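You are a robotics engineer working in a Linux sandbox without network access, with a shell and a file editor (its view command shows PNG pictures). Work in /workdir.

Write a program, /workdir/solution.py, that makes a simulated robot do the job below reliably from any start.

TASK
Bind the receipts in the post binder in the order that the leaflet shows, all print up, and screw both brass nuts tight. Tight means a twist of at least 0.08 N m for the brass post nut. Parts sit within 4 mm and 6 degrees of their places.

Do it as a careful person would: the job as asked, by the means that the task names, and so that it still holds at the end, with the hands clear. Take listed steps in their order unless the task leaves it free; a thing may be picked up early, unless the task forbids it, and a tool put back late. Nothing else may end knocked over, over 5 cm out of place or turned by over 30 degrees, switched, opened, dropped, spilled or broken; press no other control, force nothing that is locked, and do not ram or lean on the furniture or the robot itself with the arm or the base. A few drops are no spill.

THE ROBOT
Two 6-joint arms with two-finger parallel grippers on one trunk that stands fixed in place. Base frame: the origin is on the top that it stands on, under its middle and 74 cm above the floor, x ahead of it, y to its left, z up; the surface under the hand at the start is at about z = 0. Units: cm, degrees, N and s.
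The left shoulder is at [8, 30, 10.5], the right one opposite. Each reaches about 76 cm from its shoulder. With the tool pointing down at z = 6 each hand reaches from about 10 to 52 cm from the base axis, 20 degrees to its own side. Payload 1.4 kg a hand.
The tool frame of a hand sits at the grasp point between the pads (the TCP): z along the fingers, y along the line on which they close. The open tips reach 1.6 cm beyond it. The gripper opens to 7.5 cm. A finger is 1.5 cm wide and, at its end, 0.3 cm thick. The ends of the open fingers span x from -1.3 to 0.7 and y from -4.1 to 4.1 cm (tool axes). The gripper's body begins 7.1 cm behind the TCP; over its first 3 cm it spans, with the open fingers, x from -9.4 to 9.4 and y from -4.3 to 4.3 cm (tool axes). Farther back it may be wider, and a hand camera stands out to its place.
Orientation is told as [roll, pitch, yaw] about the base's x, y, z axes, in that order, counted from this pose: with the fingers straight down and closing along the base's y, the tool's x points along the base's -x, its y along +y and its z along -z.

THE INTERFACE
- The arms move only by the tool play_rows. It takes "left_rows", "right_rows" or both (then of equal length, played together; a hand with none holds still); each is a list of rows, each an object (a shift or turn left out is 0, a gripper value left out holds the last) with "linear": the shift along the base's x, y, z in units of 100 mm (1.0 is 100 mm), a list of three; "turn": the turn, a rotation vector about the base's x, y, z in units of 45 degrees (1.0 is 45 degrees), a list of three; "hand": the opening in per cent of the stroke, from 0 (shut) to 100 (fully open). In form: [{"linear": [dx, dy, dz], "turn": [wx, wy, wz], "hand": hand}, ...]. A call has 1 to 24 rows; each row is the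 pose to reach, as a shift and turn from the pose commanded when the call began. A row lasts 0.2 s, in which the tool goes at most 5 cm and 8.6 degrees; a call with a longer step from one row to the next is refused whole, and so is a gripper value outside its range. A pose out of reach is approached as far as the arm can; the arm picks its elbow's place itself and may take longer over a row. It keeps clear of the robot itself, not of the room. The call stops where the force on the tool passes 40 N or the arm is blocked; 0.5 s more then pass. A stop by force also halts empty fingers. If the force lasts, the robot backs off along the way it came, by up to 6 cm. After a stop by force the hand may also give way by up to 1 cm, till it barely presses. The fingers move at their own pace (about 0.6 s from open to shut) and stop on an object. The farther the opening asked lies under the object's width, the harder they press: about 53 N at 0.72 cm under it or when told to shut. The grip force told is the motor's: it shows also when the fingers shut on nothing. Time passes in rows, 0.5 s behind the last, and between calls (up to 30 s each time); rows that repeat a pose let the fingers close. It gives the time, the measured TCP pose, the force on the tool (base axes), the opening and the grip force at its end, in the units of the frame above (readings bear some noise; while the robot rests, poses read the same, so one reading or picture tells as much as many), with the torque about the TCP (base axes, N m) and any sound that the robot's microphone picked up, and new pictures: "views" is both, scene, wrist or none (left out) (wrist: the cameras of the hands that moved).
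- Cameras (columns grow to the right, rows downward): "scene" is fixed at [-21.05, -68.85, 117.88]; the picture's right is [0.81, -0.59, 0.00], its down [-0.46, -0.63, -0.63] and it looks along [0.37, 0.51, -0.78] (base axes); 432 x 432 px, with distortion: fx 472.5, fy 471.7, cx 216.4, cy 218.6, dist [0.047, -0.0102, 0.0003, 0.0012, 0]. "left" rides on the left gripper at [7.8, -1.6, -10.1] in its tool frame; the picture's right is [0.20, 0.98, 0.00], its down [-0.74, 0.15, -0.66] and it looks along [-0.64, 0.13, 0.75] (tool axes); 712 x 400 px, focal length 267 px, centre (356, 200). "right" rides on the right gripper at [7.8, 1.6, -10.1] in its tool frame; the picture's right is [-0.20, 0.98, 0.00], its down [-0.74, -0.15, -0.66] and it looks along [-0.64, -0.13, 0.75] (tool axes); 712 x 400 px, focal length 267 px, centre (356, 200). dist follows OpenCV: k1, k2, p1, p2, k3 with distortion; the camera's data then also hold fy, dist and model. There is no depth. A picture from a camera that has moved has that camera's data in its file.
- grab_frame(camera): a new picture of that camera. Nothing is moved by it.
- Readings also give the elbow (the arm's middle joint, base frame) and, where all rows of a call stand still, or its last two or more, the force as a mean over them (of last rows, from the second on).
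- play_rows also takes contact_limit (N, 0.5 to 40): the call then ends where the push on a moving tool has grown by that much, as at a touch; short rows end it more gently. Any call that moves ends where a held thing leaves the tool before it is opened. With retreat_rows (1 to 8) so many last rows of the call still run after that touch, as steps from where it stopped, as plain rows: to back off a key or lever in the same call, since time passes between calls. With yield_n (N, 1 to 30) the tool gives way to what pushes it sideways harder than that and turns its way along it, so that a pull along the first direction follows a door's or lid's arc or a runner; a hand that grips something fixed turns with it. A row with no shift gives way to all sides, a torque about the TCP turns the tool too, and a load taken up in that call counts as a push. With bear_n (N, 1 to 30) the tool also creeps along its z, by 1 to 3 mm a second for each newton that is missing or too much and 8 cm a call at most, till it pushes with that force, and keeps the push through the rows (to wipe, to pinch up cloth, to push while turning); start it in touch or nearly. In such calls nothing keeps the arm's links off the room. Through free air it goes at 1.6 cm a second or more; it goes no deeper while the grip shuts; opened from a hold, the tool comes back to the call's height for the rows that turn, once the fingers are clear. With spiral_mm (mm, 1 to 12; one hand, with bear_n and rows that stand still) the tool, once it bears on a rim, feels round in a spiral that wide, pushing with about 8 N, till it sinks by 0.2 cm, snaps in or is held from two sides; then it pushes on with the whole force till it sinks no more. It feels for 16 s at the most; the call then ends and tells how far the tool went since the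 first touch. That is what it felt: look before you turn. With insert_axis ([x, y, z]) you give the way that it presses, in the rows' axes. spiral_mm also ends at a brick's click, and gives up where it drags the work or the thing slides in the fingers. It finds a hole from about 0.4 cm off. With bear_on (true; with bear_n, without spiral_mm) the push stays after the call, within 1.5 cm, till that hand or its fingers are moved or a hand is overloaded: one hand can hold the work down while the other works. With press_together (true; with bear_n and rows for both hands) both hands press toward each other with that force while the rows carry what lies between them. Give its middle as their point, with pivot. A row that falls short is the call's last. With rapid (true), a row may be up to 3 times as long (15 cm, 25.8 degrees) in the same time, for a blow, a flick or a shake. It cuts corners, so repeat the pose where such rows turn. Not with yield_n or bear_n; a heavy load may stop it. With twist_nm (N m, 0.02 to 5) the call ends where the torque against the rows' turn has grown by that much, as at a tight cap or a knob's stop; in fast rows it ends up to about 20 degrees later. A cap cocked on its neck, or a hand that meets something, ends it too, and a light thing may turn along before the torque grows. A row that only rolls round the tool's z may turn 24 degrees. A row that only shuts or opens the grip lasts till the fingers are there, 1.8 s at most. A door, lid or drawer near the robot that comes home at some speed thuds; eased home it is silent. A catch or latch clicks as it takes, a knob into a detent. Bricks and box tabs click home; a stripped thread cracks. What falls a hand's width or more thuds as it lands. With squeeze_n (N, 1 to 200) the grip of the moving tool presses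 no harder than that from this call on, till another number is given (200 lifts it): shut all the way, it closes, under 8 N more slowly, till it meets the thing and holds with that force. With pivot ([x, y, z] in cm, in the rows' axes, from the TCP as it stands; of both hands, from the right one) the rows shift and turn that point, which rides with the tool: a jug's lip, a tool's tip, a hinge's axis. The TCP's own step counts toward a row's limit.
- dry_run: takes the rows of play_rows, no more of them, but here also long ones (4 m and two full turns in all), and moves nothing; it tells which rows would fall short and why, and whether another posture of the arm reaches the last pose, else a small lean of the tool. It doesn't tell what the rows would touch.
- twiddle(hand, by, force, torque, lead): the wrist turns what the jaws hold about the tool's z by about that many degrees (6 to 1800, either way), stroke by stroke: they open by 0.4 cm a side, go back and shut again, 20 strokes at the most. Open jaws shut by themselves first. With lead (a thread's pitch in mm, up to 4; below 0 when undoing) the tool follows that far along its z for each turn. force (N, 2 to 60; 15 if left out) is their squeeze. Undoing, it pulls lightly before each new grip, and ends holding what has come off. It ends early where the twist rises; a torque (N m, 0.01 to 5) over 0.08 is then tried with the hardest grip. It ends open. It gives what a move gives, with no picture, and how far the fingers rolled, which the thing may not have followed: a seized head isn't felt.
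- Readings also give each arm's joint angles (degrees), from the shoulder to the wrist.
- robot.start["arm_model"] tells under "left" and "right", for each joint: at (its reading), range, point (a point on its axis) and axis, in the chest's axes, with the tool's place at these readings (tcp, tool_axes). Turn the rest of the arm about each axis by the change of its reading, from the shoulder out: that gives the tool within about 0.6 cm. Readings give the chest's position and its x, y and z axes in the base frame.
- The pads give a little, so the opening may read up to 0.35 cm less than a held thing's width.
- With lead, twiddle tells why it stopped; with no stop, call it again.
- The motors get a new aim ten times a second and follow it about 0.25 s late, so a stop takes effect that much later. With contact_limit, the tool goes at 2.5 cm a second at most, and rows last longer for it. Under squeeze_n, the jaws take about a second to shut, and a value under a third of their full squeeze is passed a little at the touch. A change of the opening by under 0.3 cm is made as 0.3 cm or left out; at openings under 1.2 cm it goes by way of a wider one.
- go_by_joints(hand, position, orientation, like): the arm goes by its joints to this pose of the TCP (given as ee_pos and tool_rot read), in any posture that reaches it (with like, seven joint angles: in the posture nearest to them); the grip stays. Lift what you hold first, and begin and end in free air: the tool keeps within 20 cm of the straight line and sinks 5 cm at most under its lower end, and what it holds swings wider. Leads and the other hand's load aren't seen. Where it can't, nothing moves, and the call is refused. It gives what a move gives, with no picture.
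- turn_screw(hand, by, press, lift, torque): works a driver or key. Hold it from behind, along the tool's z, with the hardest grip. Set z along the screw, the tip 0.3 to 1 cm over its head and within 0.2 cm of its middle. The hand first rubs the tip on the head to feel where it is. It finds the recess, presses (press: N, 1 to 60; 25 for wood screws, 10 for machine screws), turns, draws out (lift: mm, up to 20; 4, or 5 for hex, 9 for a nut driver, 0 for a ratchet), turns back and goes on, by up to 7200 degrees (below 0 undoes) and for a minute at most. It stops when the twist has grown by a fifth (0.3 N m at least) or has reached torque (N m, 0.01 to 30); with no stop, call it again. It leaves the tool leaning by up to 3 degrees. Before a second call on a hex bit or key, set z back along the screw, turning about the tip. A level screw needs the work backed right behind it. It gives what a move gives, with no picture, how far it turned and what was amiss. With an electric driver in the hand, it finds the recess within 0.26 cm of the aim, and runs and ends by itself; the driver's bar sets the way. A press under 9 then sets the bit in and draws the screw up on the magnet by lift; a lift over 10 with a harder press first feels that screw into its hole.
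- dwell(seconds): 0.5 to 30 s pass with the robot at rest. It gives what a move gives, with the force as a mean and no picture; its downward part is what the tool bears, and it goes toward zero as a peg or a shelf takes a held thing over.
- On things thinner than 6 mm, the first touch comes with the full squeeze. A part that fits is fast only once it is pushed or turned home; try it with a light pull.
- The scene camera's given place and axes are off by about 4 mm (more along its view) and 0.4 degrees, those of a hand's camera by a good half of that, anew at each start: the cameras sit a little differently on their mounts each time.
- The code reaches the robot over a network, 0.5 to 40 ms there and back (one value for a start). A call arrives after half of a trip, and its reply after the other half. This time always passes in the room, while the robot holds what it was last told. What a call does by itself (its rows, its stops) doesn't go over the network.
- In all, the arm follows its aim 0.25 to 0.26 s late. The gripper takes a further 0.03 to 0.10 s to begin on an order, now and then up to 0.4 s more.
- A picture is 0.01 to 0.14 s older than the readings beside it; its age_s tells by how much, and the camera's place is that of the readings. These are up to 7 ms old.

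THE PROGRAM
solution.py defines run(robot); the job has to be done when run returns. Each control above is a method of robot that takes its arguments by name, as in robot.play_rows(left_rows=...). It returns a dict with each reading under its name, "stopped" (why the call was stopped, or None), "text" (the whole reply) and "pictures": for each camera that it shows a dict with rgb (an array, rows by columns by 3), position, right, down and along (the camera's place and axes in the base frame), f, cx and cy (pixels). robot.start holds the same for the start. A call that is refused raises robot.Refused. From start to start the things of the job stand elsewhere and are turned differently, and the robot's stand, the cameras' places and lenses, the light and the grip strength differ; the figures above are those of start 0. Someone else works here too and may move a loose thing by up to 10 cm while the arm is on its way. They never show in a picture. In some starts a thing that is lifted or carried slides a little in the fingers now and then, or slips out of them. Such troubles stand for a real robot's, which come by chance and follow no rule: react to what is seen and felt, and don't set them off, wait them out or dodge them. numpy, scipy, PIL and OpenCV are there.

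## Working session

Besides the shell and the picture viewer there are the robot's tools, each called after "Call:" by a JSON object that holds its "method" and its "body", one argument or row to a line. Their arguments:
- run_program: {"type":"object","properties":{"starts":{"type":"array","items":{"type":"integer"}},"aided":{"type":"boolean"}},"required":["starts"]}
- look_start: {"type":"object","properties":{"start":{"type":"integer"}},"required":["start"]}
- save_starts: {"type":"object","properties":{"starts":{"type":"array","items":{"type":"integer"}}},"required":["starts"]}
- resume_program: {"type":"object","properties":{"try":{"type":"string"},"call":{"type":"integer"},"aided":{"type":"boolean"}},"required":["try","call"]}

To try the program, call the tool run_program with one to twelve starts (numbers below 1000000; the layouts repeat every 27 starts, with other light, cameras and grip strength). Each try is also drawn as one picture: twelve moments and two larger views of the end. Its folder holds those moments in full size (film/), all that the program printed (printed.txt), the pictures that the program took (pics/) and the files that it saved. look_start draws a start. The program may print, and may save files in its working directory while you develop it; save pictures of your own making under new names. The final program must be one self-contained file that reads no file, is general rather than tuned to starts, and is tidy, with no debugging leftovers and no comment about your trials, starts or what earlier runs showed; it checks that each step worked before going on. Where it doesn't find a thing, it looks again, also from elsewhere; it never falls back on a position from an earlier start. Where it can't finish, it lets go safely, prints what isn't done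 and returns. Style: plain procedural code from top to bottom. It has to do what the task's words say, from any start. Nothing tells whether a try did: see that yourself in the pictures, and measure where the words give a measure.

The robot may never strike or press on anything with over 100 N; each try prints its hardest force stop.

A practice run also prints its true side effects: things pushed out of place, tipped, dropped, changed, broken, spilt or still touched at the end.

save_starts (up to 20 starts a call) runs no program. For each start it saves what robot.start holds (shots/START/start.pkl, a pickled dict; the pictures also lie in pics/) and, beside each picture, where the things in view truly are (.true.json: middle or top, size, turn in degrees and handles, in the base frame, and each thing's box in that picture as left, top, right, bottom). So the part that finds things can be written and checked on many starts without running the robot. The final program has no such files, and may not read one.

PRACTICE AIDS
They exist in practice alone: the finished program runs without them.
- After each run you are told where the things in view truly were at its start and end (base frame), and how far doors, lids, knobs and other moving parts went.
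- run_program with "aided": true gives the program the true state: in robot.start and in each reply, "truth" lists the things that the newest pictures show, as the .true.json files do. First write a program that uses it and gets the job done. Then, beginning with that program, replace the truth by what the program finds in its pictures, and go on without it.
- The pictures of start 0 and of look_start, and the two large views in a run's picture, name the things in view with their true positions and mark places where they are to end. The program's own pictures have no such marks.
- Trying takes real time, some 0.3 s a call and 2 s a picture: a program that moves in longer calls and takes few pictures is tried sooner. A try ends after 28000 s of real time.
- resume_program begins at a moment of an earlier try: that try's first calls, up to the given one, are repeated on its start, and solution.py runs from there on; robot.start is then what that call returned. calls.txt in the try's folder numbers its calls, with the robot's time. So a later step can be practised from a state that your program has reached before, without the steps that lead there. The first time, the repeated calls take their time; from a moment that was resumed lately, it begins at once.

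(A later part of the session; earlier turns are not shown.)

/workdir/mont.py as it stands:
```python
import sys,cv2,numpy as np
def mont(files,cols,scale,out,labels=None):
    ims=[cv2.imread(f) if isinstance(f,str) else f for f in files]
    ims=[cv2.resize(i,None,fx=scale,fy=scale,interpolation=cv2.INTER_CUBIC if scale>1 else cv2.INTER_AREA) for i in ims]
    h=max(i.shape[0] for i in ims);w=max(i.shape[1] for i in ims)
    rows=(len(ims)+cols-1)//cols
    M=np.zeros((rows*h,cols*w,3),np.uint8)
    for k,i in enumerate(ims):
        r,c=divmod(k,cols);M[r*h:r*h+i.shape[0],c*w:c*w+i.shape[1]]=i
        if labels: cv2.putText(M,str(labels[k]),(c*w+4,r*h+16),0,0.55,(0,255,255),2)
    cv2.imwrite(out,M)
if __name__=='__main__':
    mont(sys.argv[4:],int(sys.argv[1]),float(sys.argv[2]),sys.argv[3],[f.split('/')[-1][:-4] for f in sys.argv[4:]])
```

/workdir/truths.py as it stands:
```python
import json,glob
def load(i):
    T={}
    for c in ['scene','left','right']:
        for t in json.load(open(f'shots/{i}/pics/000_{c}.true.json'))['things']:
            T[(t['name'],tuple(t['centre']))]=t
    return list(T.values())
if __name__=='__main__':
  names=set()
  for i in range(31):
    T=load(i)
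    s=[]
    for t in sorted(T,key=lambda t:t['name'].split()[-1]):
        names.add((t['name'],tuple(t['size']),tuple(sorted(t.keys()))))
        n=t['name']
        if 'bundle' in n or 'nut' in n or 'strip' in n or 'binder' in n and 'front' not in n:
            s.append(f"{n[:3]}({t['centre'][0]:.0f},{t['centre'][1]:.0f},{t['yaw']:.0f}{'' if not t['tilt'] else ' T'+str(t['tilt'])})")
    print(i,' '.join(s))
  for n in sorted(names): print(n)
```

```bash
cd /workdir; python3 -c "
from truths import *
for i in range(27):
    T=load(i)
    print(i,' '.join(f\"{t['name'][:3]}{t['name'].split()[-1][:1]}({t['centre'][0]:.0f},{t['centre'][1]:.0f},{t['yaw']:.0f})\" for t in T if 'card' in t['name'] or 'binder' in t['name'] or 'bar rest' in t['name']))
import pickle
for i in range(27):
    d=pickle.load(open(f'shots/{i}/start.pkl','rb'))
    p=d['pictures']
    print(i,d['left_ee_pos'],d['right_ee_pos'],p['scene']['position'],p['scene']['f'],p['scene']['rgb'].shape,p['left']['f'],p['right']['f'],p['left'].get('dist'),p['right']['rgb'].shape,d['arm_model']['left']['point'][0], d['chest position'])
"
python3 -c "
from mont import *
mont([f'shots/{i}/pics/000_scene.png' for i in range(12,27)],4,1.0,'v/a.png',list(range(12,27)))
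"
```

```text
0 grec(24,40,9) orac(48,31,-11) bluc(27,22,9) redc(46,23,-11) yelc(26,31,9) binc(48,40,-11) carr(47,32,-101) carr(25,31,-81)
1 grec(25,30,-8) orac(47,22,0) bluc(22,13,-8) redc(47,13,0) yelc(23,21,-8) binc(46,30,0) carr(46,22,-90)
2 grec(20,23,29) orac(46,10,-1) redc(46,2,-1) yelc(24,16,29) binc(45,19,-1)
3 grec(22,41,-1) orac(46,36,-2) bluc(22,24,-1) redc(46,27,-2) yelc(22,32,-1) binc(46,44,-2) carr(46,36,-92) carr(21,32,-91)
4 grec(26,22,-8) orac(47,14,-1) bluc(23,5,-8) redc(47,6,-1) yelc(24,14,-8) binc(47,23,-1)
5 grec(15,61,23) orac(47,52,0) bluc(22,45,23) redc(47,43,0) yelc(18,53,23) binc(46,60,0) barr(41,31,-89) binb(32,27,-90)
6 grec(29,52,-6) orac(47,43,0) bluc(27,35,-6) redc(47,35,0) yelc(28,43,-6) binc(46,52,0) binb(32,17,-90) barr(42,14,-72)
7 grec(20,50,3) orac(47,43,-5) bluc(21,33,3) redc(46,35,-5) yelc(21,41,3) binc(47,52,-5) barr(45,23,-56) binb(32,17,-90)
8 grec(29,25,1) orac(47,12,0) bluc(29,7,1) redc(47,3,0) yelc(29,16,1) binc(46,20,0) barr(43,-15,-114)
9 grec(22,39,-4) orac(47,32,0) bluc(22,22,-4) redc(47,23,0) yelc(22,31,-4) binc(46,40,0) carr(46,32,-90) carr(21,31,-94)
10 grec(23,42,11) orac(46,32,3) bluc(26,25,11) redc(47,24,3) yelc(24,34,11) binc(45,41,3) carr(46,32,-87) carr(24,34,-79)
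11 grec(15,65,12) orac(48,64,-9) bluc(19,48,12) redc(46,56,-9) yelc(17,57,12) binc(48,73,-9) binb(32,37,-90)
12 grec(22,33,6) orac(47,22,0) bluc(24,16,6) redc(47,13,0) yelc(23,24,6) binc(46,30,0) carr(46,22,-90) carr(22,24,-84)
13 grec(21,40,19) orac(47,32,0) bluc(26,24,19) redc(47,23,0) yelc(23,32,19) binc(46,40,0) carr(46,32,-90) carr(23,32,-71)
14 grec(17,11,22) orac(47,2,0) bluc(24,-5,22) redc(47,-7,0) yelc(20,3,22) binc(46,10,0)
15 grec(24,34,-4) orac(47,23,-1) bluc(23,16,-4) redc(47,14,-1) yelc(24,25,-4) binc(47,32,-1) carr(46,23,-91) carr(23,25,-94)
16 grec(27,31,-25) orac(48,24,-9) bluc(20,15,-25) redc(46,15,-9) yelc(23,23,-25) binc(48,32,-9) carr(47,24,-99) carr(23,23,-115)
17 grec(15,68,17) orac(47,62,1) bluc(20,52,17) redc(47,54,1) yelc(18,60,17) binc(46,71,1) carr(17,60,-73)
18 grec(21,41,4) orac(47,32,0) bluc(22,24,4) redc(47,23,0) yelc(22,32,4) binc(46,40,0) carr(46,32,-90) carr(21,32,-86)
19 grec(28,33,-27) orac(47,22,0) redc(47,13,0) yelc(24,26,-27) binc(46,30,0) carr(46,22,-90) carr(23,26,-117)
20 grec(30,32,-8) orac(46,20,-1) bluc(27,15,-8) redc(46,12,-1) yelc(28,23,-8) binc(45,29,-1) carr(45,20,-91) carr(28,24,-98)
21 grec(21,6,-12) orac(47,2,0) bluc(17,-10,-12) redc(47,-7,0) yelc(19,-2,-12) binc(46,10,0)
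22 grec(28,38,-30) orac(48,35,-6) bluc(20,23,-30) redc(47,26,-6) yelc(24,30,-30) binc(48,43,-6) carr(47,35,-96) carr(23,30,-120)
23 grec(17,12,10) orac(47,3,-1) bluc(20,-5,10) redc(47,-6,-1) yelc(18,3,10) binc(46,11,-1)
24 grec(21,37,-8) orac(47,32,0) bluc(18,20,-8) redc(47,23,0) yelc(19,29,-8) binc(46,40,0) carr(46,32,-90) carr(19,29,-98)
25 grec(20,42,-3) orac(47,37,0) bluc(19,24,-3) redc(47,28,0) yelc(20,33,-3) binc(46,45,0) carr(46,37,-90) binb(32,12,-90)
26 grec(27,38,3) orac(47,35,-3) bluc(28,21,3) redc(47,26,-3) yelc(27,30,3) binc(47,44,-3) carr(46,35,-93) carr(27,30,-87)
0 [39.79, 29.31, 11.27] [39.87, -29.33, 12.13] [-21.05 -68.85 117.88] 472.5 (432, 432, 3) 266.7 266.7 None (400, 712, 3) [6.0, 30.0, -4.09] [0.02, -0.0, 10.5]
1 [39.8, 29.31, 11.16] [39.94, -29.32, 12.14] [ -6.41  78.21 106.15] 577.2 (432, 432, 3) 266.7 266.7 None (400, 712, 3) [6.0, 30.0, -4.09] [0.01, -0.01, 10.48]
2 [39.8, 29.33, 11.31] [39.79, -29.38, 12.12] [  4.48 -91.49  81.5 ] 421.5 (432, 432, 3) 266.7 266.7 None (400, 712, 3) [6.0, 30.0, -4.09] [0.01, -0.01, 10.5]
3 [39.71, 29.29, 11.17] [39.76, -29.36, 12.1] [ -0.36  13.7  116.88] 489.3 (432, 432, 3) 266.7 266.7 None (400, 712, 3) [6.0, 30.0, -4.09] [-0.0, 0.02, 10.51]
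4 [39.75, 29.31, 11.28] [39.89, -29.41, 12.1] [  -8.76 -116.26   98.29] 577.2 (432, 432, 3) 266.7 266.7 None (400, 712, 3) [6.0, 30.0, -4.09] [0.0, 0.01, 10.5]
5 [39.82, 29.36, 11.26] [39.79, -29.37, 12.15] [-21.56 113.69 158.55] 577.2 (432, 432, 3) 266.7 266.7 None (400, 712, 3) [6.0, 30.0, -4.09] [-0.0, -0.01, 10.49]
6 [39.8, 29.35, 11.24] [39.82, -29.37, 12.1] [ -8.76  80.09 119.66] 568.3 (432, 432, 3) 266.7 266.7 None (400, 712, 3) [6.0, 30.0, -4.09] [-0.01, 0.01, 10.49]
7 [39.81, 29.27, 11.25] [39.83, -29.43, 12.16] [ -4.32 -40.36  89.6 ] 433.8 (432, 432, 3) 266.7 266.7 None (400, 712, 3) [6.0, 30.0, -4.09] [0.01, -0.02, 10.5]
8 [39.81, 29.31, 11.15] [39.98, -29.47, 12.12] [-26.76  39.46  77.84] 498.8 (432, 432, 3) 266.7 266.7 None (400, 712, 3) [6.0, 30.0, -4.09] [-0.01, 0.0, 10.48]
9 [39.73, 29.35, 11.28] [39.83, -29.38, 12.12] [-27.11 -55.77  81.18] 450.7 (432, 432, 3) 266.7 266.7 None (400, 712, 3) [6.0, 30.0, -4.09] [0.03, 0.0, 10.49]
10 [39.71, 29.36, 11.4] [39.84, -29.38, 12.27] [  3.61  -1.87 112.6 ] 382.5 (432, 432, 3) 266.7 266.7 None (400, 712, 3) [6.0, 30.0, -4.09] [-0.0, 0.01, 10.5]
11 [39.73, 29.33, 11.31] [39.81, -29.4, 12.19] [-26.26 148.82  37.2 ] 550.7 (432, 432, 3) 266.7 266.7 None (400, 712, 3) [6.0, 30.0, -4.09] [0.02, 0.01, 10.51]
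12 [39.77, 29.33, 11.28] [39.86, -29.34, 12.14] [ -9.01 -75.68 119.63] 572.1 (432, 432, 3) 266.7 266.7 None (400, 712, 3) [6.0, 30.0, -4.09] [0.0, 0.0, 10.5]
13 [39.84, 29.38, 11.25] [39.78, -29.51, 12.12] [-19.86 -49.44  76.55] 350.4 (432, 432, 3) 266.7 266.7 None (400, 712, 3) [6.0, 30.0, -4.09] [-0.0, -0.0, 10.5]
14 [39.79, 29.41, 10.36] [39.62, -29.41, 12.4] [  5.98 -15.15 120.88] 415.5 (432, 432, 3) 266.7 266.7 None (400, 712, 3) [6.0, 30.0, -4.09] [-0.01, 0.01, 10.51]
15 [39.7, 29.32, 11.21] [39.93, -29.4, 12.14] [-20.78  63.15 116.66] 577.2 (432, 432, 3) 266.7 266.7 None (400, 712, 3) [6.0, 30.0, -4.09] [0.01, 0.0, 10.51]
16 [39.77, 29.32, 11.32] [39.84, -29.33, 12.12] [-17.38  76.51 107.71] 577.2 (432, 432, 3) 266.7 266.7 None (400, 712, 3) [6.0, 30.0, -4.09] [-0.02, 0.0, 10.5]
17 [18.68, 63.03, 10.75] [39.86, -29.47, 12.15] [ -8.57 -33.33  98.17] 416.1 (432, 432, 3) 266.7 266.7 None (400, 712, 3) [6.0, 30.0, -4.09] [0.0, -0.01, 10.51]
18 [39.86, 29.29, 11.45] [39.76, -29.35, 12.25] [-16.68 -57.73  79.23] 359.0 (432, 432, 3) 266.7 266.7 None (400, 712, 3) [6.0, 30.0, -4.09] [0.01, 0.0, 10.51]
19 [39.81, 29.39, 11.34] [39.82, -29.38, 12.16] [ -2.87  76.71 115.18] 577.2 (432, 432, 3) 266.7 266.7 None (400, 712, 3) [6.0, 30.0, -4.09] [-0.0, -0.01, 10.48]
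20 [39.75, 29.37, 11.25] [39.9, -29.36, 12.12] [ -8.52  56.37 120.85] 577.2 (432, 432, 3) 266.7 266.7 None (400, 712, 3) [6.0, 30.0, -4.09] [-0.01, -0.01, 10.51]
21 [39.72, 29.34, 11.23] [18.64, -62.83, 11.66] [-23.17  43.36  80.12] 524.7 (432, 432, 3) 266.7 266.7 None (400, 712, 3) [6.0, 30.0, -4.09] [-0.02, -0.0, 10.52]
22 [39.82, 29.27, 11.26] [39.83, -29.3, 12.15] [-10.48 -65.06 119.42] 548.3 (432, 432, 3) 266.7 266.7 None (400, 712, 3) [6.0, 30.0, -4.09] [0.0, 0.01, 10.48]
23 [39.82, 29.33, 11.26] [18.71, -63.02, 11.65] [-5.77 42.22 99.8 ] 500.2 (432, 432, 3) 266.7 266.7 None (400, 712, 3) [6.0, 30.0, -4.09] [0.0, 0.01, 10.49]
24 [39.8, 29.29, 10.54] [39.83, -29.35, 12.14] [ -5.98 -49.47  95.37] 339.1 (432, 432, 3) 266.7 266.7 None (400, 712, 3) [6.0, 30.0, -4.09] [0.02, -0.01, 10.53]
25 [39.8, 29.42, 11.36] [39.8, -29.35, 12.2] [  8.04   5.97 115.25] 389.2 (432, 432, 3) 266.7 266.7 None (400, 712, 3) [6.0, 30.0, -4.09] [0.0, 0.01, 10.5]
26 [39.77, 29.37, 11.2] [39.83, -29.32, 12.1] [-13.36 -58.76  77.2 ] 383.6 (432, 432, 3) 266.7 266.7 None (400, 712, 3) [6.0, 30.0, -4.09] [0.02, 0.01, 10.51]
```

View /workdir/v/a.png

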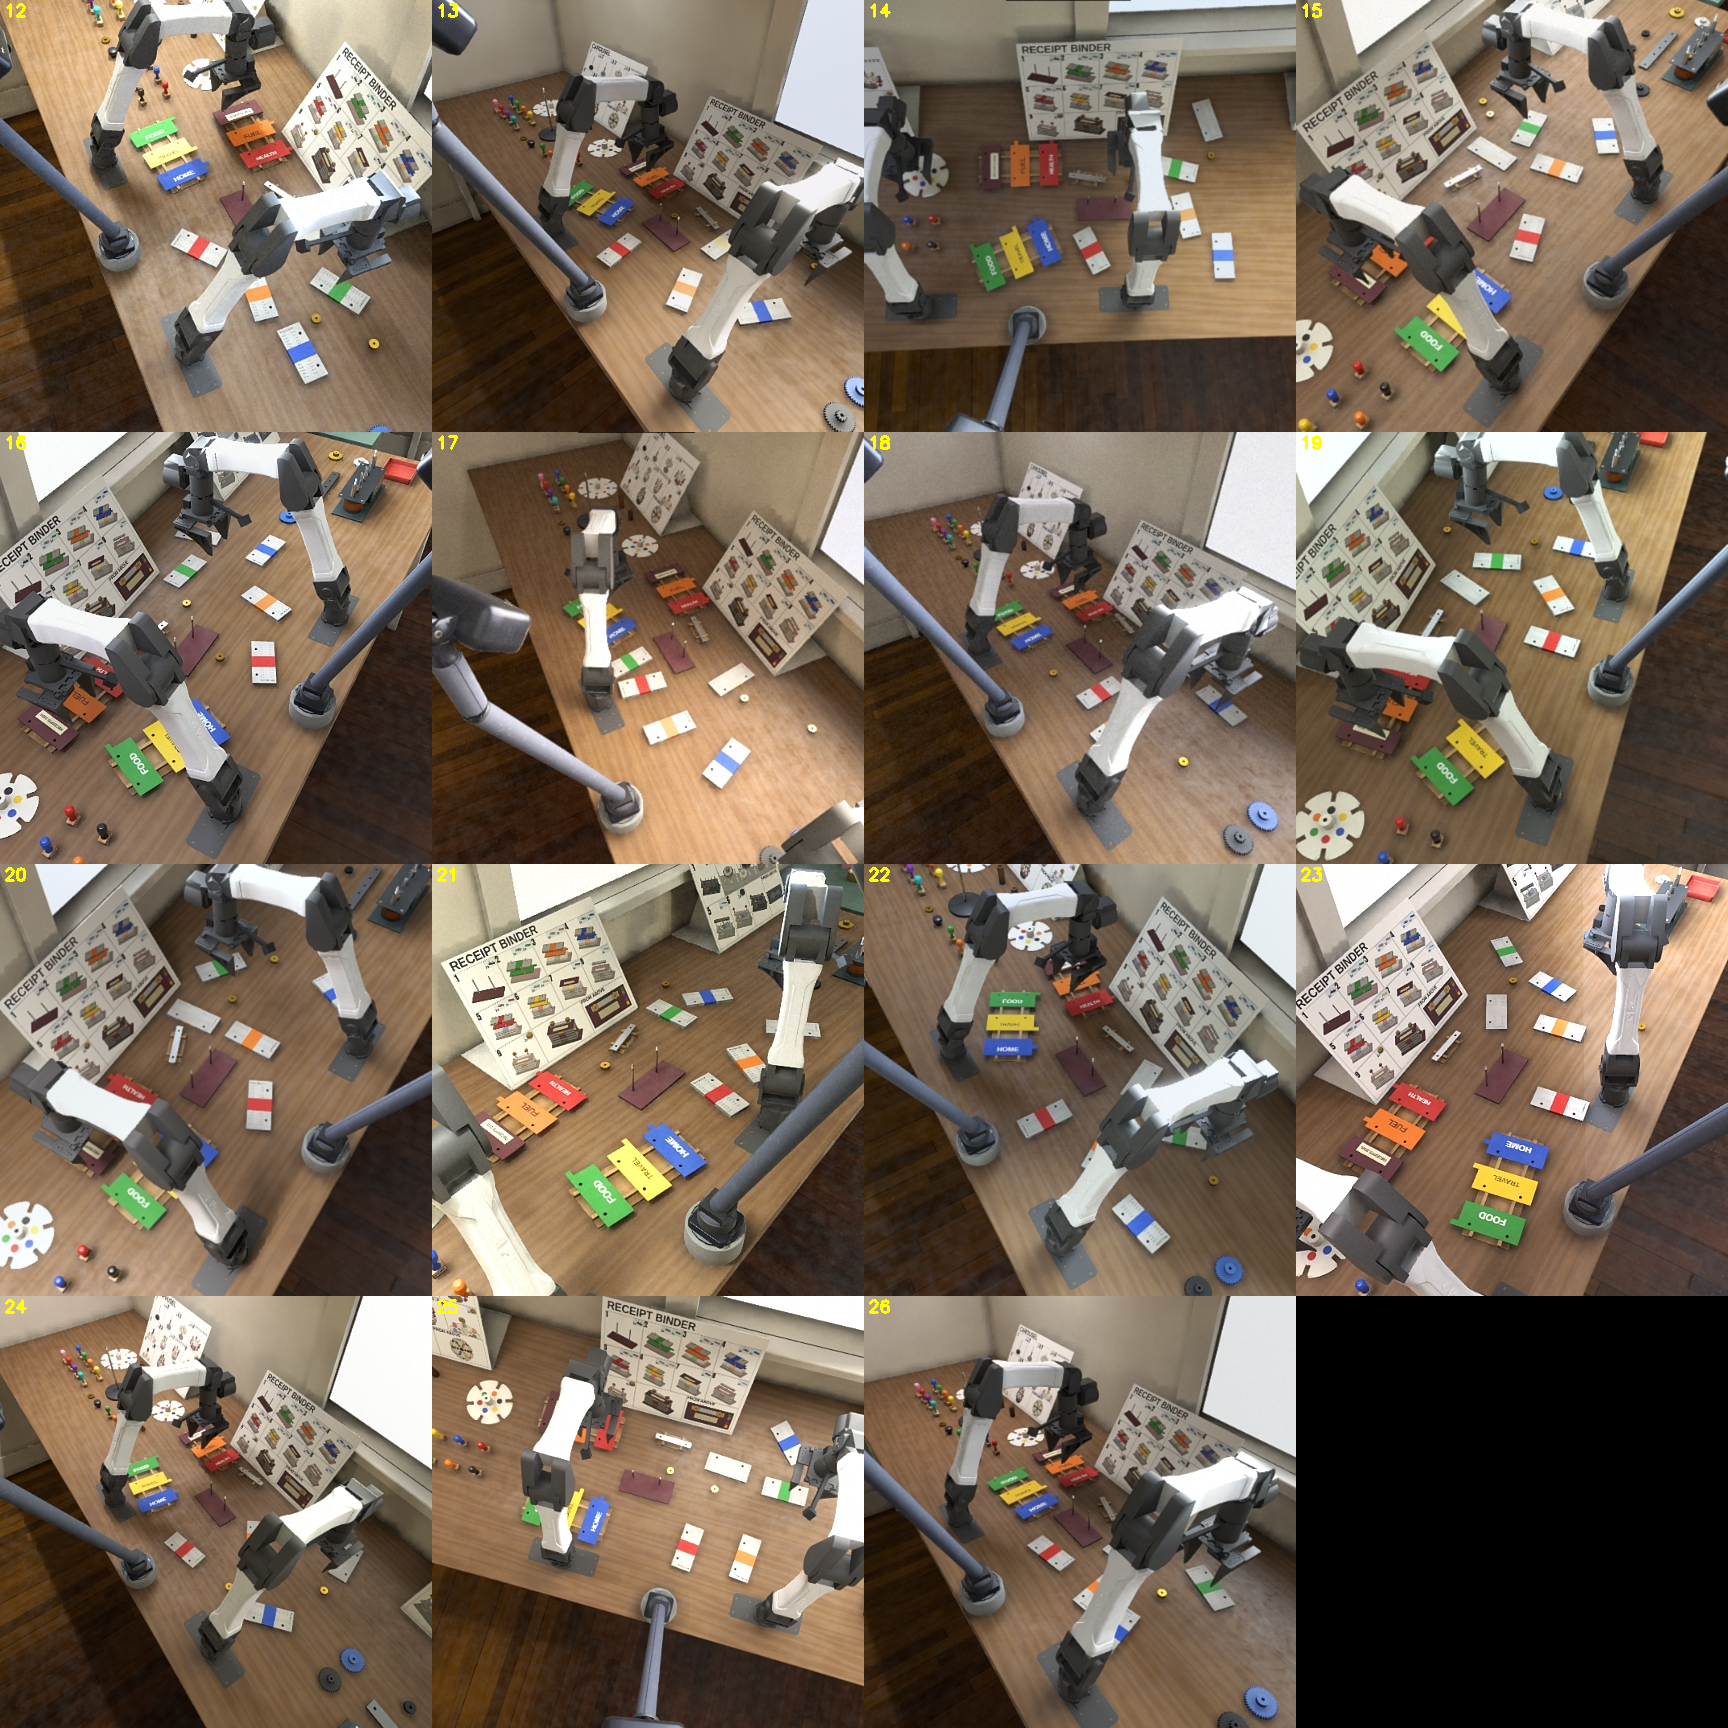

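```bash
cd /workdir; cat > xlib.py <<'E'
import numpy as np, cv2, pickle, time, os
from scipy.spatial.transform import Rotation as Rot
R0=np.diag([-1.,1,-1])
def rpy(r,p,y): return Rot.from_euler('xyz',[r,p,y],degrees=True).as_matrix()@R0
def to_rpy(R): return Rot.from_matrix(R@R0).as_euler('xyz',degrees=True)
def rv(R): return Rot.from_matrix(R).as_rotvec(degrees=True)
def ex(v): return Rot.from_rotvec(v,degrees=True).as_matrix()
S={}
LOG=[]
def note(r,tag):
    S['r']=r
    LOG.append((tag,r))
def read(h):
    r=S['r']; return np.array(r[h+'_ee_pos']),rpy(*r[h+'_tool_rot'])
def init(robot):
    S['robot']=robot; note(robot.start,'start')
    S['cmd']={h:read(h) for h in ('left','right')}
def move(h,p,R,hand=None,step=4.0,hold=0,**kw):
    p=np.array(p,float)
    while True:
        p0,Ra=S['cmd'][h]
        d=p-p0; w=rv(R@Ra.T)
        n=int(max(1,np.ceil(np.linalg.norm(d)/step),np.ceil(np.linalg.norm(w)/8.0)))
        m=min(n,24-hold)
        rows=[]
        for k in list(range(1,m+1))+[m]*hold:
            row={'linear':list(d*k/n/10),'turn':list(w*k/n/45)}
            if hand is not None: row['hand']=hand
            rows.append(row)
        r=S['robot'].play_rows(**{h+'_rows':rows},**kw); note(r,'move')
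        S['cmd'][h]=(p0+d*m/n,ex(w*m/n)@Ra)
        q,Q=read(h)
        print(f"t={r['time_s']} {h} cmd",np.round(S['cmd'][h][0],2),np.round(to_rpy(S['cmd'][h][1]),1),'err',np.round(q-S['cmd'][h][0],2),np.round(rv(Q@S['cmd'][h][1].T),1),'F',r[h+'_ft_force'],'w',r[h+'_gripper_width'],r[h+'_grasp_force'],r['stopped'])
        if m==n or r['stopped']: return r
def snap(cam):
    r=S['robot'].grab_frame(camera=cam); LOG.append(('snap',r)); return r
def dump():
    pickle.dump(LOG,open('log.pkl','wb'))
E
cat > x1.py <<'E'
def run(robot):
    init(robot)
    print(os.getcwd(),os.listdir('.'),[a for a in dir(robot)])
    print(robot.start.keys(), robot.start.get('truth'))
    r=move('right',(35,-20,22),rpy(0,0,0))
    print(r['text']); print(r.keys())
    move('right',(38,-2,22),rpy(0,0,0)); r=snap('right'); print(r['text']); print(r.keys())
    move('right',(42,-2,22),rpy(0,-25,0)); snap('right')
    move('right',(48,-10,22),rpy(0,-25,0)); snap('right')
    move('right',(48,3,22),rpy(0,-25,0)); snap('right')
    move('right',(45,3,14),rpy(0,-20,0)); snap('right')
    move('right',(45,-10,14),rpy(0,-20,0)); snap('right')
    move('right',(32,-2,16),rpy(0,0,0)); snap('right')
    move('right',(32,-2,12),rpy(0,0,90)); snap('right')
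    move('right',(32,-2,12),rpy(0,0,90),hand=75); snap('right')
    move('right',(32,-2,12),rpy(0,0,90),hand=0,hold=3); snap('right')
    move('left',(28,30,14),rpy(0,0,0)); snap('left')
    print(robot.dry_run(left_rows=[{'linear':[3,0,0]}])['text'])
    snap('scene')
    dump()
E
cat xlib.py x1.py > solution.py
```

```text
(no output)
```

Call:
{"method": "run_program", "body": {
  "starts": [0],
  "aided": true
}}

```text
start 0: the program ran to its end; ended at 17 s after 25 calls; force stops 0; side effects: none; picture: runs/004_start0/film.png
truly, at the start (base frame, cm): green tab card middle [24.2, 39.5, 1.4], turned 9.0 degrees; green banded receipt bundle middle [39.1, -38.7, 0.5], turned 35.0 degrees; orange tab card middle [47.6, 31.4, 1.4], turned -11.0 degrees; orange banded receipt bundle middle [22.5, -25.1, 0.5], turned 23.0 degrees; blue tab card middle [26.8, 22.5, 1.4], turned 9.0 degrees; blue banded receipt bundle middle [61.9, -27.4, 0.5], turned 103.0 degrees; red tab card middle [46.0, 23.0, 1.4], turned -11.0 degrees; red banded receipt bundle middle [17.6, 0.3, 0.5], turned -56.0 degrees; yellow tab card middle [25.5, 31.0, 1.4], turned 9.0 degrees; yellow banded receipt bundle middle [41.6, -14.4, 0.5], turned 10.0 degrees; binder front cover middle [48.5, 40.0, 1.6], turned -11.0 degrees; steel clamp strip middle [49.0, -3.0, 1.6], turned -117.0 degrees; brass post nut middle [45.6, -24.4, 0.7], turned -151.0 degrees; brass post nut middle [37.8, -26.4, 0.7], turned -145.0 degrees; card rest middle [46.9, 31.6, 0.7], turned -101.0 degrees; card rest middle [24.8, 30.9, 0.7], turned -81.0 degrees
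truly, at the end (base frame, cm): green tab card middle [24.2, 39.5, 1.4], turned 9.0 degrees; green banded receipt bundle middle [39.1, -38.7, 0.5], turned 35.0 degrees; orange tab card middle [47.6, 31.4, 1.4], turned -11.0 degrees; orange banded receipt bundle middle [22.5, -25.1, 0.5], turned 23.0 degrees; blue tab card middle [26.8, 22.5, 1.4], turned 9.0 degrees; blue banded receipt bundle middle [61.9, -27.4, 0.5], turned 103.0 degrees; red tab card middle [46.0, 23.0, 1.4], turned -11.0 degrees; red banded receipt bundle middle [17.6, 0.3, 0.5], turned -56.0 degrees; yellow tab card middle [25.5, 31.0, 1.4], turned 9.0 degrees; yellow banded receipt bundle middle [41.6, -14.4, 0.5], turned 10.0 degrees; binder front cover middle [48.5, 40.0, 1.6], turned -11.0 degrees; steel clamp strip middle [49.0, -3.0, 1.6], turned -117.0 degrees; brass post nut middle [45.6, -24.4, 0.7], turned -151.0 degrees; brass post nut middle [37.8, -26.4, 0.7], turned -145.0 degrees; card rest middle [24.8, 30.9, 0.7], turned -81.0 degrees; card rest middle [46.9, 31.6, 0.7], turned -101.0 degrees
28.69, 34.6]
right hand out of reach, approached as far as the arm can: row 2 (row 2: joint 4 at its end (1 is at the shoulder); short by 2.0 cm and 0.0 degrees)
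right joints allow a turn about the tool's z of: [110.0, -130.0]
chest position: [0.02, -0.0, 10.5]
chest axes: [[1.0, 0.0, 0.0], [0.0, 1.0, 0.0], [0.0, 0.0, 1.0]]
dict_keys(['stopped', 'text', 'time_s', 'left_ee_pos', 'left_tool_rot', 'left_ft_force', 'left_torque', 'left_gripper_width', 'left_grasp_force', 'left_joint angles', 'left_elbow', 'right_ee_pos', 'right_tool_rot', 'right_ft_force', 'right_torque', 'right_gripper_width', 'right_grasp_force', 'right_joint angles', 'right_elbow', 'right hand out of reach, approached as far as the arm can', "right joints allow a turn about the tool's z of", 'chest position', 'chest axes', 'truth', 'pictures'])
t=1.7 right cmd [38. -2. 22.] [0. 0. 0.] err [  0.48 -21.69  -6.97] [0.8 0.7 0.8] F [-5.8, -0.7, -4.0] w 7.49 0.2 None
taken
dict_keys(['stopped', 'text', 'taken', 'truth', 'pictures'])
t=3.0 right cmd [42. -2. 22.] [ -0. -25.   0.] err [ -0.33 -21.73  -6.99] [0.9 3.4 0.3] F [7.4, 0.3, 4.6] w 7.49 0.1 None
t=4.2 right cmd [ 48. -10.  22.] [ -0. -25.   0.] err [  0.52 -21.65  -6.77] [ 0.1 -1.1 -2. ] F [-8.1, 0.6, -5.2] w 7.49 0.2 None
t=5.5 right cmd [48.  3. 22.] [ -0. -25.   0.] err [  0.66 -21.01  -6.13] [ 1.6 -1.1  2.3] F [-10.3, -2.5, -5.8] w 7.49 0.1 None
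t=6.7 right cmd [45.  3. 14.] [ -0. -20.   0.] err [ -0.39 -21.89  -7.82] [-0.7  3.6  0.8] F [9.4, 2.4, 0.4] w 7.49 0.1 None
t=8.0 right cmd [ 45. -10.  14.] [ -0. -20.   0.] err [  0.05 -21.75  -7.45] [-0.2  1.8 -2.4] F [9.5, -1.1, 2.1] w 7.49 0.2 None
t=9.4 right cmd [32. -2. 16.] [ 0.  0. -0.] err [  1.55 -21.81  -6.99] [ 0.7 -1.   1.1] F [6.7, -0.1, 0.9] w 7.49 0.0 None
t=12.3 right cmd [32. -2. 12.] [ 0.  0. 90.] err [  0.06 -21.66  -6.82] [-0.4  2.  -3.3] F [6.1, 2.4, 0.6] w 7.49 0.1 None
t=13.3 right cmd [32. -2. 12.] [ 0.  0. 90.] err [  0.24 -21.62  -6.93] [-0.3  1.8 -1.3] F [6.7, 2.0, 1.3] w 5.62 0.0 None
t=15.0 right cmd [32. -2. 12.] [ 0.  0. 90.] err [  0.28 -21.61  -6.93] [-0.2  1.6 -1.3] F [5.4, 2.1, 0.5] w 0.0 41.0 None
t=16.5 left cmd [28. 30. 14.] [0. 0. 0.] err [ 0.5  -0.4  -0.13] [-0.7 -0.2  0.5] F [4.7, -0.7, 2.8] w 7.49 0.1 None
left hand would fall short: row 1 (row 1: joint 4 at its end (1 is at the shoulder); short by 15.2 cm and 0.0 degrees; no clear posture reaches the last pose from here; it does with the tool turned by [0.0, -30.0, 0.0] degrees about the base axes)
```

```bash
cd /workdir; ls runs/004_start0 runs/004_start0/*/ | head -60; head -c 2500 runs/004_start0/printed.txt; echo; cat runs/004_start0/calls.txt | head -8 | cut -c1-300; python3 - <<'E'
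import pickle,numpy as np
from scipy.spatial.transform import Rotation as Rot
np.set_printoptions(precision=3,suppress=True)
for s in (0,17,21):
  d=pickle.load(open(f'shots/{s}/start.pkl','rb'))
  for h in ('left','right'):
    m=d['arm_model'][h]
    P=np.array(m['point']);A=np.array(m['axis']);tcp=np.array(m['tcp']);R=np.array(m['tool_axes']).T
    # bring to the all-zero pose except j5=90
    tgt=np.array([0,0,0,0,0,90,0.]);dq=tgt-np.array(m['at'])
    for j in range(6,-1,-1):
        if j==2: continue
        Q=Rot.from_rotvec(A[j]/np.linalg.norm(A[j])*dq[j],degrees=True).as_matrix()
        for k in range(j+1,7):
            P[k]=Q@(P[k]-P[j])+P[j];A[k]=Q@A[k]
        tcp=Q@(tcp-P[j])+P[j];R=Q@R
    print(s,h,'\n',np.hstack([P,A]),tcp,'\n',R) if s==0 else print(s,h,P[3],P[4],tcp)
E
```

```text
runs/004_start0:
calls.txt
film
film.png
log.pkl
pics
printed.txt
solution.py

runs/004_start0/film/:
00_0s.png
01_0s.png
02_6s.png
03_6s.png
04_6s.png
05_12s.png
06_12s.png
07_17s.png
08_17s.png
09_17s.png
10_17s.png
11_17s.png

runs/004_start0/pics/:
000_left.json
000_left.png
000_right.json
000_right.png
000_scene.json
000_scene.png
003_right.json
003_right.png
005_right.json
005_right.png
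007_right.json
007_right.png
010_right.json
010_right.png
012_right.json
012_right.png
014_right.json
014_right.png
016_right.json
016_right.png
019_right.json
019_right.png
021_right.json
021_right.png
023_right.json
023_right.png
025_left.json
025_left.png
027_scene.json
027_scene.png
/workdir/runs/004_start0 ['.link', 'solution.py', 'printed.txt', 'pics'] ['Refused', '__class__', '__delattr__', '__dict__', '__dir__', '__doc__', '__eq__', '__firstlineno__', '__format__', '__ge__', '__getattr__', '__getattribute__', '__getstate__', '__gt__', '__hash__', '__init__', '__init_subclass__', '__le__', '__lt__', '__module__', '__ne__', '__new__', '__reduce__', '__reduce_ex__', '__repr__', '__setattr__', '__sizeof__', '__static_attributes__', '__str__', '__subclasshook__', '__weakref__', '_answer', '_n', 'start']
dict_keys(['stopped', 'text', 'time_s', 'left_ee_pos', 'left_tool_rot', 'left_ft_force', 'left_torque', 'left_gripper_width', 'left_grasp_force', 'left_joint angles', 'left_elbow', 'right_ee_pos', 'right_tool_rot', 'right_ft_force', 'right_torque', 'right_gripper_width', 'right_grasp_force', 'right_joint angles', 'right_elbow', 'chest position', 'chest axes', 'truth', 'pictures', 'arm_model']) [{'name': 'green tab card', 'centre': [24.2, 39.5, 1.4], 'size': [14.4, 5.6, 0.2], 'yaw': 9.0, 'tilt': 0, 'foot_top_z': [1.3, 1.5]}, {'name': 'green banded receipt bundle', 'centre': [39.1, -38.7, 0.5], 'size': [13.0, 5.6, 0.9], 'yaw': 35.0, 'tilt': 0, 'foot_top_z': [0.0, 0.9]}, {'name': 'orange tab card', 'centre': [47.6, 31.4, 1.4], 'size': [14.4, 5.6, 0.2], 'yaw': -11.0, 'tilt': 0, 'foot_top_z': [1.3, 1.5]}, {'name': 'orange banded receipt bundle', 'centre': [22.5, -25.1, 0.5], 'size': [13.0, 5.6, 0.9], 'yaw': 23.0, 'tilt': 0, 'foot_top_z': [0.0, 0.9]}, {'name': 'blue tab card',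 'centre': [26.8, 22.5, 1.4], 'size': [14.4, 5.6, 0.2], 'yaw': 9.0, 'tilt': 0, 'foot_top_z': [1.3, 1.5]}, {'name': 'blue banded receipt bundle', 'centre': [61.9, -27.4, 0.5], 'size': [13.0, 5.6, 0.9], 'yaw': 103.0, 'tilt': 0, 'foot_top_z': [0.0, 0.9]}, {'name': 'red tab card', 'centre': [46.0, 23.0, 1.4], 'size': [14.4, 5.6, 0.2], 'yaw': -11.0, 'tilt': 0, 'foot_top_z': [1.3, 1.5]}, {'name': 'red banded receipt bundle', 'centre': [17.6, 0.3, 0.5], 'size': [13.0, 5.6, 0.9], 'yaw': -56.0, 'tilt': 0, 'foot_top_z': [0.0, 0.9]}, {'name': 'yellow tab card', 'centre': [25.5, 31.0, 1.4], 'size': [14.4, 5.6, 0.2], 'yaw': 9.0, 'tilt': 0, 'foot_top_z': [1.3, 1.5]}, {'name': 'yellow banded receipt bundle', 'centre': [41.6, -14.4, 0.5], 'size': [13.0, 5.6, 0.9], 'yaw': 10.0, 'tilt': 0, 'foot_top_z': [0.0, 0.9]}, {'name': 'binder front cover', 'centre': [48.5, 40.0, 1.6], 'size': [13.6, 5.6, 0.5], 'yaw': -11.0, 'tilt': 0, 'foot_top_z': [1.3, 1.8]}, {'name': 'steel clamp strip', 'centre
1 1.0 s play_rows
2 1.7 s play_rows
3 1.7 s grab_frame
4 3.0 s play_rows
5 3.1 s grab_frame
6 4.2 s play_rows
7 4.2 s grab_frame
8 5.5 s play_rows
0 left 
 [[ 6.    30.    -4.09   0.     0.    -1.   ]
 [ 8.    30.002  0.     0.     1.     0.   ]
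 [ 8.    30.002  0.     0.     0.     0.   ]
 [ 7.997 29.994 26.404  0.     1.    -0.   ]
 [ 2.    29.999 50.907  0.     1.     0.   ]
 [-1.945 30.001 58.303 -1.     0.    -0.   ]
 [ 2.004 29.998 61.838 -0.     0.    -1.   ]] [ 6.398 29.999 74.939] 
 [[ 1.  0.  0.]
 [-0.  1. -0.]
 [ 0.  0.  1.]]
0 right 
 [[  6.    -30.     -4.09    0.      0.      1.   ]
 [  8.    -30.      0.      0.      1.      0.   ]
 [  8.    -30.      0.      0.      0.      0.   ]
 [  8.    -30.001  26.406   0.      1.      0.   ]
 [  1.997 -29.995  50.908   0.      1.     -0.   ]
 [ -1.943 -30.001  58.305   1.     -0.      0.   ]
 [  2.    -29.996  61.84   -0.      0.      1.   ]] [  6.406 -29.993  74.936] 
 [[ 1.  0. -0.]
 [-0.  1.  0.]
 [ 0. -0.  1.]]
17 left [ 8.006 29.997 26.4  ] [ 2.006 29.998 50.899] [ 6.402 30.    74.921]
17 right [  7.999 -29.998  26.406] [  2.007 -29.998  50.911] [  6.413 -29.996  74.934]
21 left [ 7.997 29.993 26.405] [ 1.996 29.999 50.904] [ 6.396 29.998 74.943]
21 right [  8.001 -29.998  26.407] [  2.005 -30.     50.907] [  6.406 -30.004  74.933]
```

```bash
cd /workdir; cat >> xlib.py <<'E'
SIDE={'left':1,'right':-1}
LIM=np.array([[-148,173],[-88,118],[2,175],[-88,88],[2,178],[-118,118.]])
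def ik(h,p,R):
    s=SIDE[h]
    w=np.asarray(p,float)-R@[4.4,0,16.63]-[6,30*s,10.5]
    az=np.arctan2(w[1],w[0]); c,n=np.cos(az),np.sin(az)
    L=np.array([[c,n,0],[-n,c,0],[0,0,1]])@R
    z=L[:,2]
    side=np.arcsin(np.clip(-z[1],-1,1)); pitch=np.arctan2(z[0],z[2])%(2*np.pi)
    u=np.hypot(w[0],w[1])-2-7.4*np.sin(pitch); v=w[2]-7.4*np.cos(pitch)
    a,b=26.4,np.hypot(6,24.5)
    cs=(u*u+v*v-a*a-b*b)/(2*a*b)
    if abs(cs)>1: return None
    e=np.arccos(cs)
    j2=np.arctan2(u,v)-np.arctan2(b*np.sin(e),a+b*np.cos(e))
    j3=e+np.arctan2(6,24.5)
    M=(Rot.from_euler('YX',[pitch,side]).as_matrix()).T@L
    j6=np.arctan2(M[1,0],M[0,0])
    q=np.degrees([-s*az,j2,j3,pitch-j2-j3,-s*side+np.pi/2,-s*j6])
    return q
def margin(h,p,R):
    q=ik(h,p,R)
    if q is None: return -99
    return min(np.min(q-LIM[:,0]),np.min(LIM[:,1]-q))
E
python3 - <<'E'
from xlib import *
np.set_printoptions(precision=1,suppress=True)
L=pickle.load(open('runs/004_start0/log.pkl','rb'))
for tag,r in L:
    if 'right_ee_pos' in r:
        print(ik('right',r['right_ee_pos'],rpy(*r['right_tool_rot'])),r['right_joint angles'])
r=L[-3][1];print(ik('left',r['left_ee_pos'],rpy(*r['left_tool_rot'])),r['left_joint angles'])
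r=pickle.load(open('shots/17/start.pkl','rb'));print(ik('left',r['left_ee_pos'],rpy(*r['left_tool_rot'])),r['left_joint angles'])
for p,R in [((42,-2,22),rpy(0,-25,0)),((42,-2,22),rpy(0,-25,30)),((42,-2,18),rpy(0,-30,0)),((45,-10,14),rpy(0,-20,0))]: print(ik('right',p,R))
E
```

```text
[ 0.6 25.8 73.8 81.3 89.2  1.1] [0.6, 25.8, 0.0, 73.8, 81.3, 89.1, 1.1]
[ 5.7 24.  70.7 86.8 89.1  4.9] [5.7, 24.1, 0.0, 70.6, 86.8, 89.1, 4.9]
[ 9.4 24.2 69.4 86.9 89.1  8.6] [9.4, 24.2, 0.0, 69.5, 86.9, 89.1, 8.6]
[10.1  9.5 88.7 60.3 92.7  9.5] [10.1, 9.5, 0.0, 88.8, 60.3, 92.7, 9.5]
[-2.3 19.8 76.2 57.9 89.8 -0.3] [-2.3, 19.7, 0.0, 76.3, 57.8, 89.8, -0.2]
[16.1 24.5 68.1 61.6 94.6 13.2] [16.1, 24.6, 0.0, 68.0, 61.7, 94.6, 13.2]
[16.5 24.3 88.7 51.3 95.  14.9] [16.5, 24.4, 0.0, 88.7, 51.3, 95.0, 15.0]
[-2.4 19.8 94.4 47.6 90.3 -0.1] [-2.4, 19.8, 0.0, 94.4, 47.6, 90.2, -0.1]
[ 10.8  11.1 100.2  67.6  89.5   9.7] [10.9, 11.2, 0.0, 100.1, 67.7, 89.5, 9.7]
[ 22.    7.  114.2  60.8  89.6 -64.7] [21.9, 7.0, 0.0, 114.2, 60.8, 89.6, -64.8]
[ 22.    6.9 114.5  60.4  89.6 -66.7] [22.0, 6.9, 0.0, 114.4, 60.5, 89.6, -66.7]
[ 22.    6.8 114.6  60.2  89.6 -66.7] [22.0, 6.8, 0.0, 114.5, 60.3, 89.6, -66.7]
[ 22.    6.8 114.7  60.1  89.6 -66.7] [22.0, 6.8, 0.0, 114.5, 60.3, 89.6, -66.7]
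[  0.3  -0.8 102.3  78.3  89.3   0.8] [0.3, -0.9, 0.0, 102.3, 78.3, 89.3, 0.8]
[-62.5  22.4  81.8  75.9  90.4 -61.3] [-62.5, 22.3, 0.0, 81.8, 75.8, 90.5, -61.3]
None
[38.4 41.6 24.5 89.1 93.6  7.7]
[ 41.6  30.3  54.7  71.6 109.4  37.6]
[28.1 30.7 61.7 69.8 99.3 26.7]
```

```bash
cd /workdir; cat > x1.py <<'E'
def go(h,p,R,**kw):
    print('margin',round(margin(h,p,R),1))
    return move(h,p,R,**kw)
def run(robot):
    init(robot)
    go('right',(38,-22,17),rpy(0,-25,0))
    go('right',(42,-4,17),rpy(0,-30,20)); snap('right')
    go('right',(50,-10,20),rpy(0,-45,0)); snap('right')
    go('right',(50,3,20),rpy(0,-45,20)); snap('right')
    go('right',(47,0,12),rpy(0,-35,20)); snap('right')
    go('right',(47,-10,12),rpy(0,-35,0)); snap('right')
    go('right',(36,-10,13),rpy(0,-10,0));
    go('right',(32,-2,12),rpy(0,0,0)); snap('right')
    go('right',(32,-2,10.5),rpy(0,0,90)); snap('right')
    go('right',(32,-2,10.5),rpy(0,0,90),hand=75,hold=2); snap('right')
    go('right',(32,-2,10.5),rpy(0,0,90),hand=0,hold=3); snap('right')
    go('left',(24,31,10),rpy(0,0,0)); snap('left')
    snap('scene')
    dump()
E
cat xlib.py x1.py > solution.py
```

```text
(no output)
```

Call:
{"method": "run_program", "body": {
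  "starts": [0]
}}

```text
start 0: the program ran to its end; ended at 18 s after 23 calls; force stops 0; side effects: none; picture: runs/005_start0/film.png
truly, at the start (base frame, cm): green tab card middle [24.2, 39.5, 1.4], turned 9.0 degrees; green banded receipt bundle middle [39.1, -38.7, 0.5], turned 35.0 degrees; orange tab card middle [47.6, 31.4, 1.4], turned -11.0 degrees; orange banded receipt bundle middle [22.5, -25.1, 0.5], turned 23.0 degrees; blue tab card middle [26.8, 22.5, 1.4], turned 9.0 degrees; blue banded receipt bundle middle [61.9, -27.4, 0.5], turned 103.0 degrees; red tab card middle [46.0, 23.0, 1.4], turned -11.0 degrees; red banded receipt bundle middle [17.6, 0.3, 0.5], turned -56.0 degrees; yellow tab card middle [25.5, 31.0, 1.4], turned 9.0 degrees; yellow banded receipt bundle middle [41.6, -14.4, 0.5], turned 10.0 degrees; binder front cover middle [48.5, 40.0, 1.6], turned -11.0 degrees; steel clamp strip middle [49.0, -3.0, 1.6], turned -117.0 degrees; brass post nut middle [45.6, -24.4, 0.7], turned -151.0 degrees; brass post nut middle [37.8, -26.4, 0.7], turned -145.0 degrees; card rest middle [46.9, 31.6, 0.7], turned -101.0 degrees; card rest middle [24.8, 30.9, 0.7], turned -81.0 degrees
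truly, at the end (base frame, cm): green tab card middle [24.2, 39.5, 1.4], turned 9.0 degrees; green banded receipt bundle middle [39.1, -38.7, 0.5], turned 35.0 degrees; orange tab card middle [47.6, 31.4, 1.4], turned -11.0 degrees; orange banded receipt bundle middle [22.5, -25.1, 0.5], turned 23.0 degrees; blue tab card middle [26.8, 22.5, 1.4], turned 9.0 degrees; blue banded receipt bundle middle [61.9, -27.4, 0.5], turned 103.0 degrees; red tab card middle [46.0, 23.0, 1.4], turned -11.0 degrees; red banded receipt bundle middle [17.6, 0.3, 0.5], turned -56.0 degrees; yellow tab card middle [25.5, 31.0, 1.4], turned 9.0 degrees; yellow banded receipt bundle middle [41.6, -14.4, 0.5], turned 10.0 degrees; binder front cover middle [48.5, 40.0, 1.6], turned -11.0 degrees; steel clamp strip middle [49.0, -3.0, 1.6], turned -117.0 degrees; brass post nut middle [45.6, -24.4, 0.7], turned -151.0 degrees; brass post nut middle [37.8, -26.4, 0.7], turned -145.0 degrees; card rest middle [24.8, 30.9, 0.7], turned -81.0 degrees; binder back board middle [32.5, 2.4, 4.1], turned -90.0 degrees
margin 27.3
t=1.4 right cmd [ 38. -22.  17.] [  0. -25.  -0.] err [-0.45  0.    0.04] [0.5 2.2 1.9] F [4.6, 0.9, 5.1] w 7.49 0.1 None
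margin 29.0
t=2.9 right cmd [42. -4. 17.] [ -0. -30.  20.] err [-0.52 -0.2   0.08] [0.5 1.  0.4] F [-6.9, -4.7, -4.1] w 7.49 0.2 None
margin 41.0
t=4.2 right cmd [ 50. -10.  20.] [ -0. -45.   0.] err [-0.42  0.15 -0.51] [-0.6  2.2  2. ] F [6.0, 3.6, 5.0] w 7.49 0.1 None
margin 34.5
t=5.6 right cmd [50.  3. 20.] [  0. -45.  20.] err [ 0.17 -0.18  0.52] [ 1.6 -1.5 -1.8] F [-9.5, -7.7, -7.0] w 7.49 0.2 None
margin 42.3
t=6.7 right cmd [47.  0. 12.] [  0. -35.  20.] err [-0.13 -0.3  -1.66] [-2.5  2.1 -0.8] F [9.3, 9.2, 2.5] w 7.49 0.1 None
margin 44.7
t=7.9 right cmd [ 47. -10.  12.] [  0. -35.  -0.] err [-0.29  0.04 -0.81] [-0.9  2.   1.8] F [7.9, 4.2, 2.8] w 7.49 0.1 None
margin 15.3
t=9.2 right cmd [ 36. -10.  13.] [ -0. -10.   0.] err [ 0.59 -0.29 -1.54] [-1.7 -0.2  0.6] F [1.8, -0.2, -2.6] w 7.49 0.2 None
margin 4.1
t=10.4 right cmd [32. -2. 12.] [-0.  0.  0.] err [ 0.59 -0.42 -0.18] [ 0.  -1.9  1.4] F [-8.4, -6.9, -5.3] w 7.49 0.0 None
margin 7.4
t=13.3 right cmd [32.  -2.  10.5] [-0.  0. 90.] err [ 0.1  -0.41 -0.92] [-2.1  0.9 -2.8] F [7.3, 9.0, 3.4] w 7.49 0.1 None
margin 7.4
t=14.7 right cmd [32.  -2.  10.5] [ 0.  0. 90.] err [ 0.27 -0.33 -0.8 ] [-1.8  0.6 -1.2] F [7.1, 8.1, 1.1] w 5.62 0.0 None
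margin 7.4
t=16.2 right cmd [32.  -2.  10.5] [ 0.  0. 90.] err [ 0.21 -0.39 -0.78] [-1.8  0.6 -1.2] F [4.9, 5.4, 0.5] w 0.0 41.4 None
margin 17.3
t=17.6 left cmd [24. 31. 10.] [0. 0. 0.] err [-0.07 -0.39  0.03] [-0.7  0.7  0.9] F [2.5, -2.1, 2.9] w 7.49 0.1 None
```

```bash
cd /workdir; ls runs/005_start0/pics/*.png; python3 -c "
from mont import *
import glob
F=sorted(glob.glob('runs/005_start0/pics/*right.png'))[1:6]
mont([cv2.rotate(cv2.imread(f),cv2.ROTATE_180) for f in F[1:5]],2,1.3,'v/a.png')
F=sorted(glob.glob('runs/005_start0/pics/*.png'))[8:-1]
mont(F,2,1.2,'v/b.png')
"
```

```text
runs/005_start0/pics/000_left.png
runs/005_start0/pics/000_right.png
runs/005_start0/pics/000_scene.png
runs/005_start0/pics/003_right.png
runs/005_start0/pics/005_right.png
runs/005_start0/pics/008_right.png
runs/005_start0/pics/010_right.png
runs/005_start0/pics/012_right.png
runs/005_start0/pics/015_right.png
runs/005_start0/pics/018_right.png
runs/005_start0/pics/020_right.png
runs/005_start0/pics/022_right.png
runs/005_start0/pics/024_left.png
runs/005_start0/pics/025_scene.png
```

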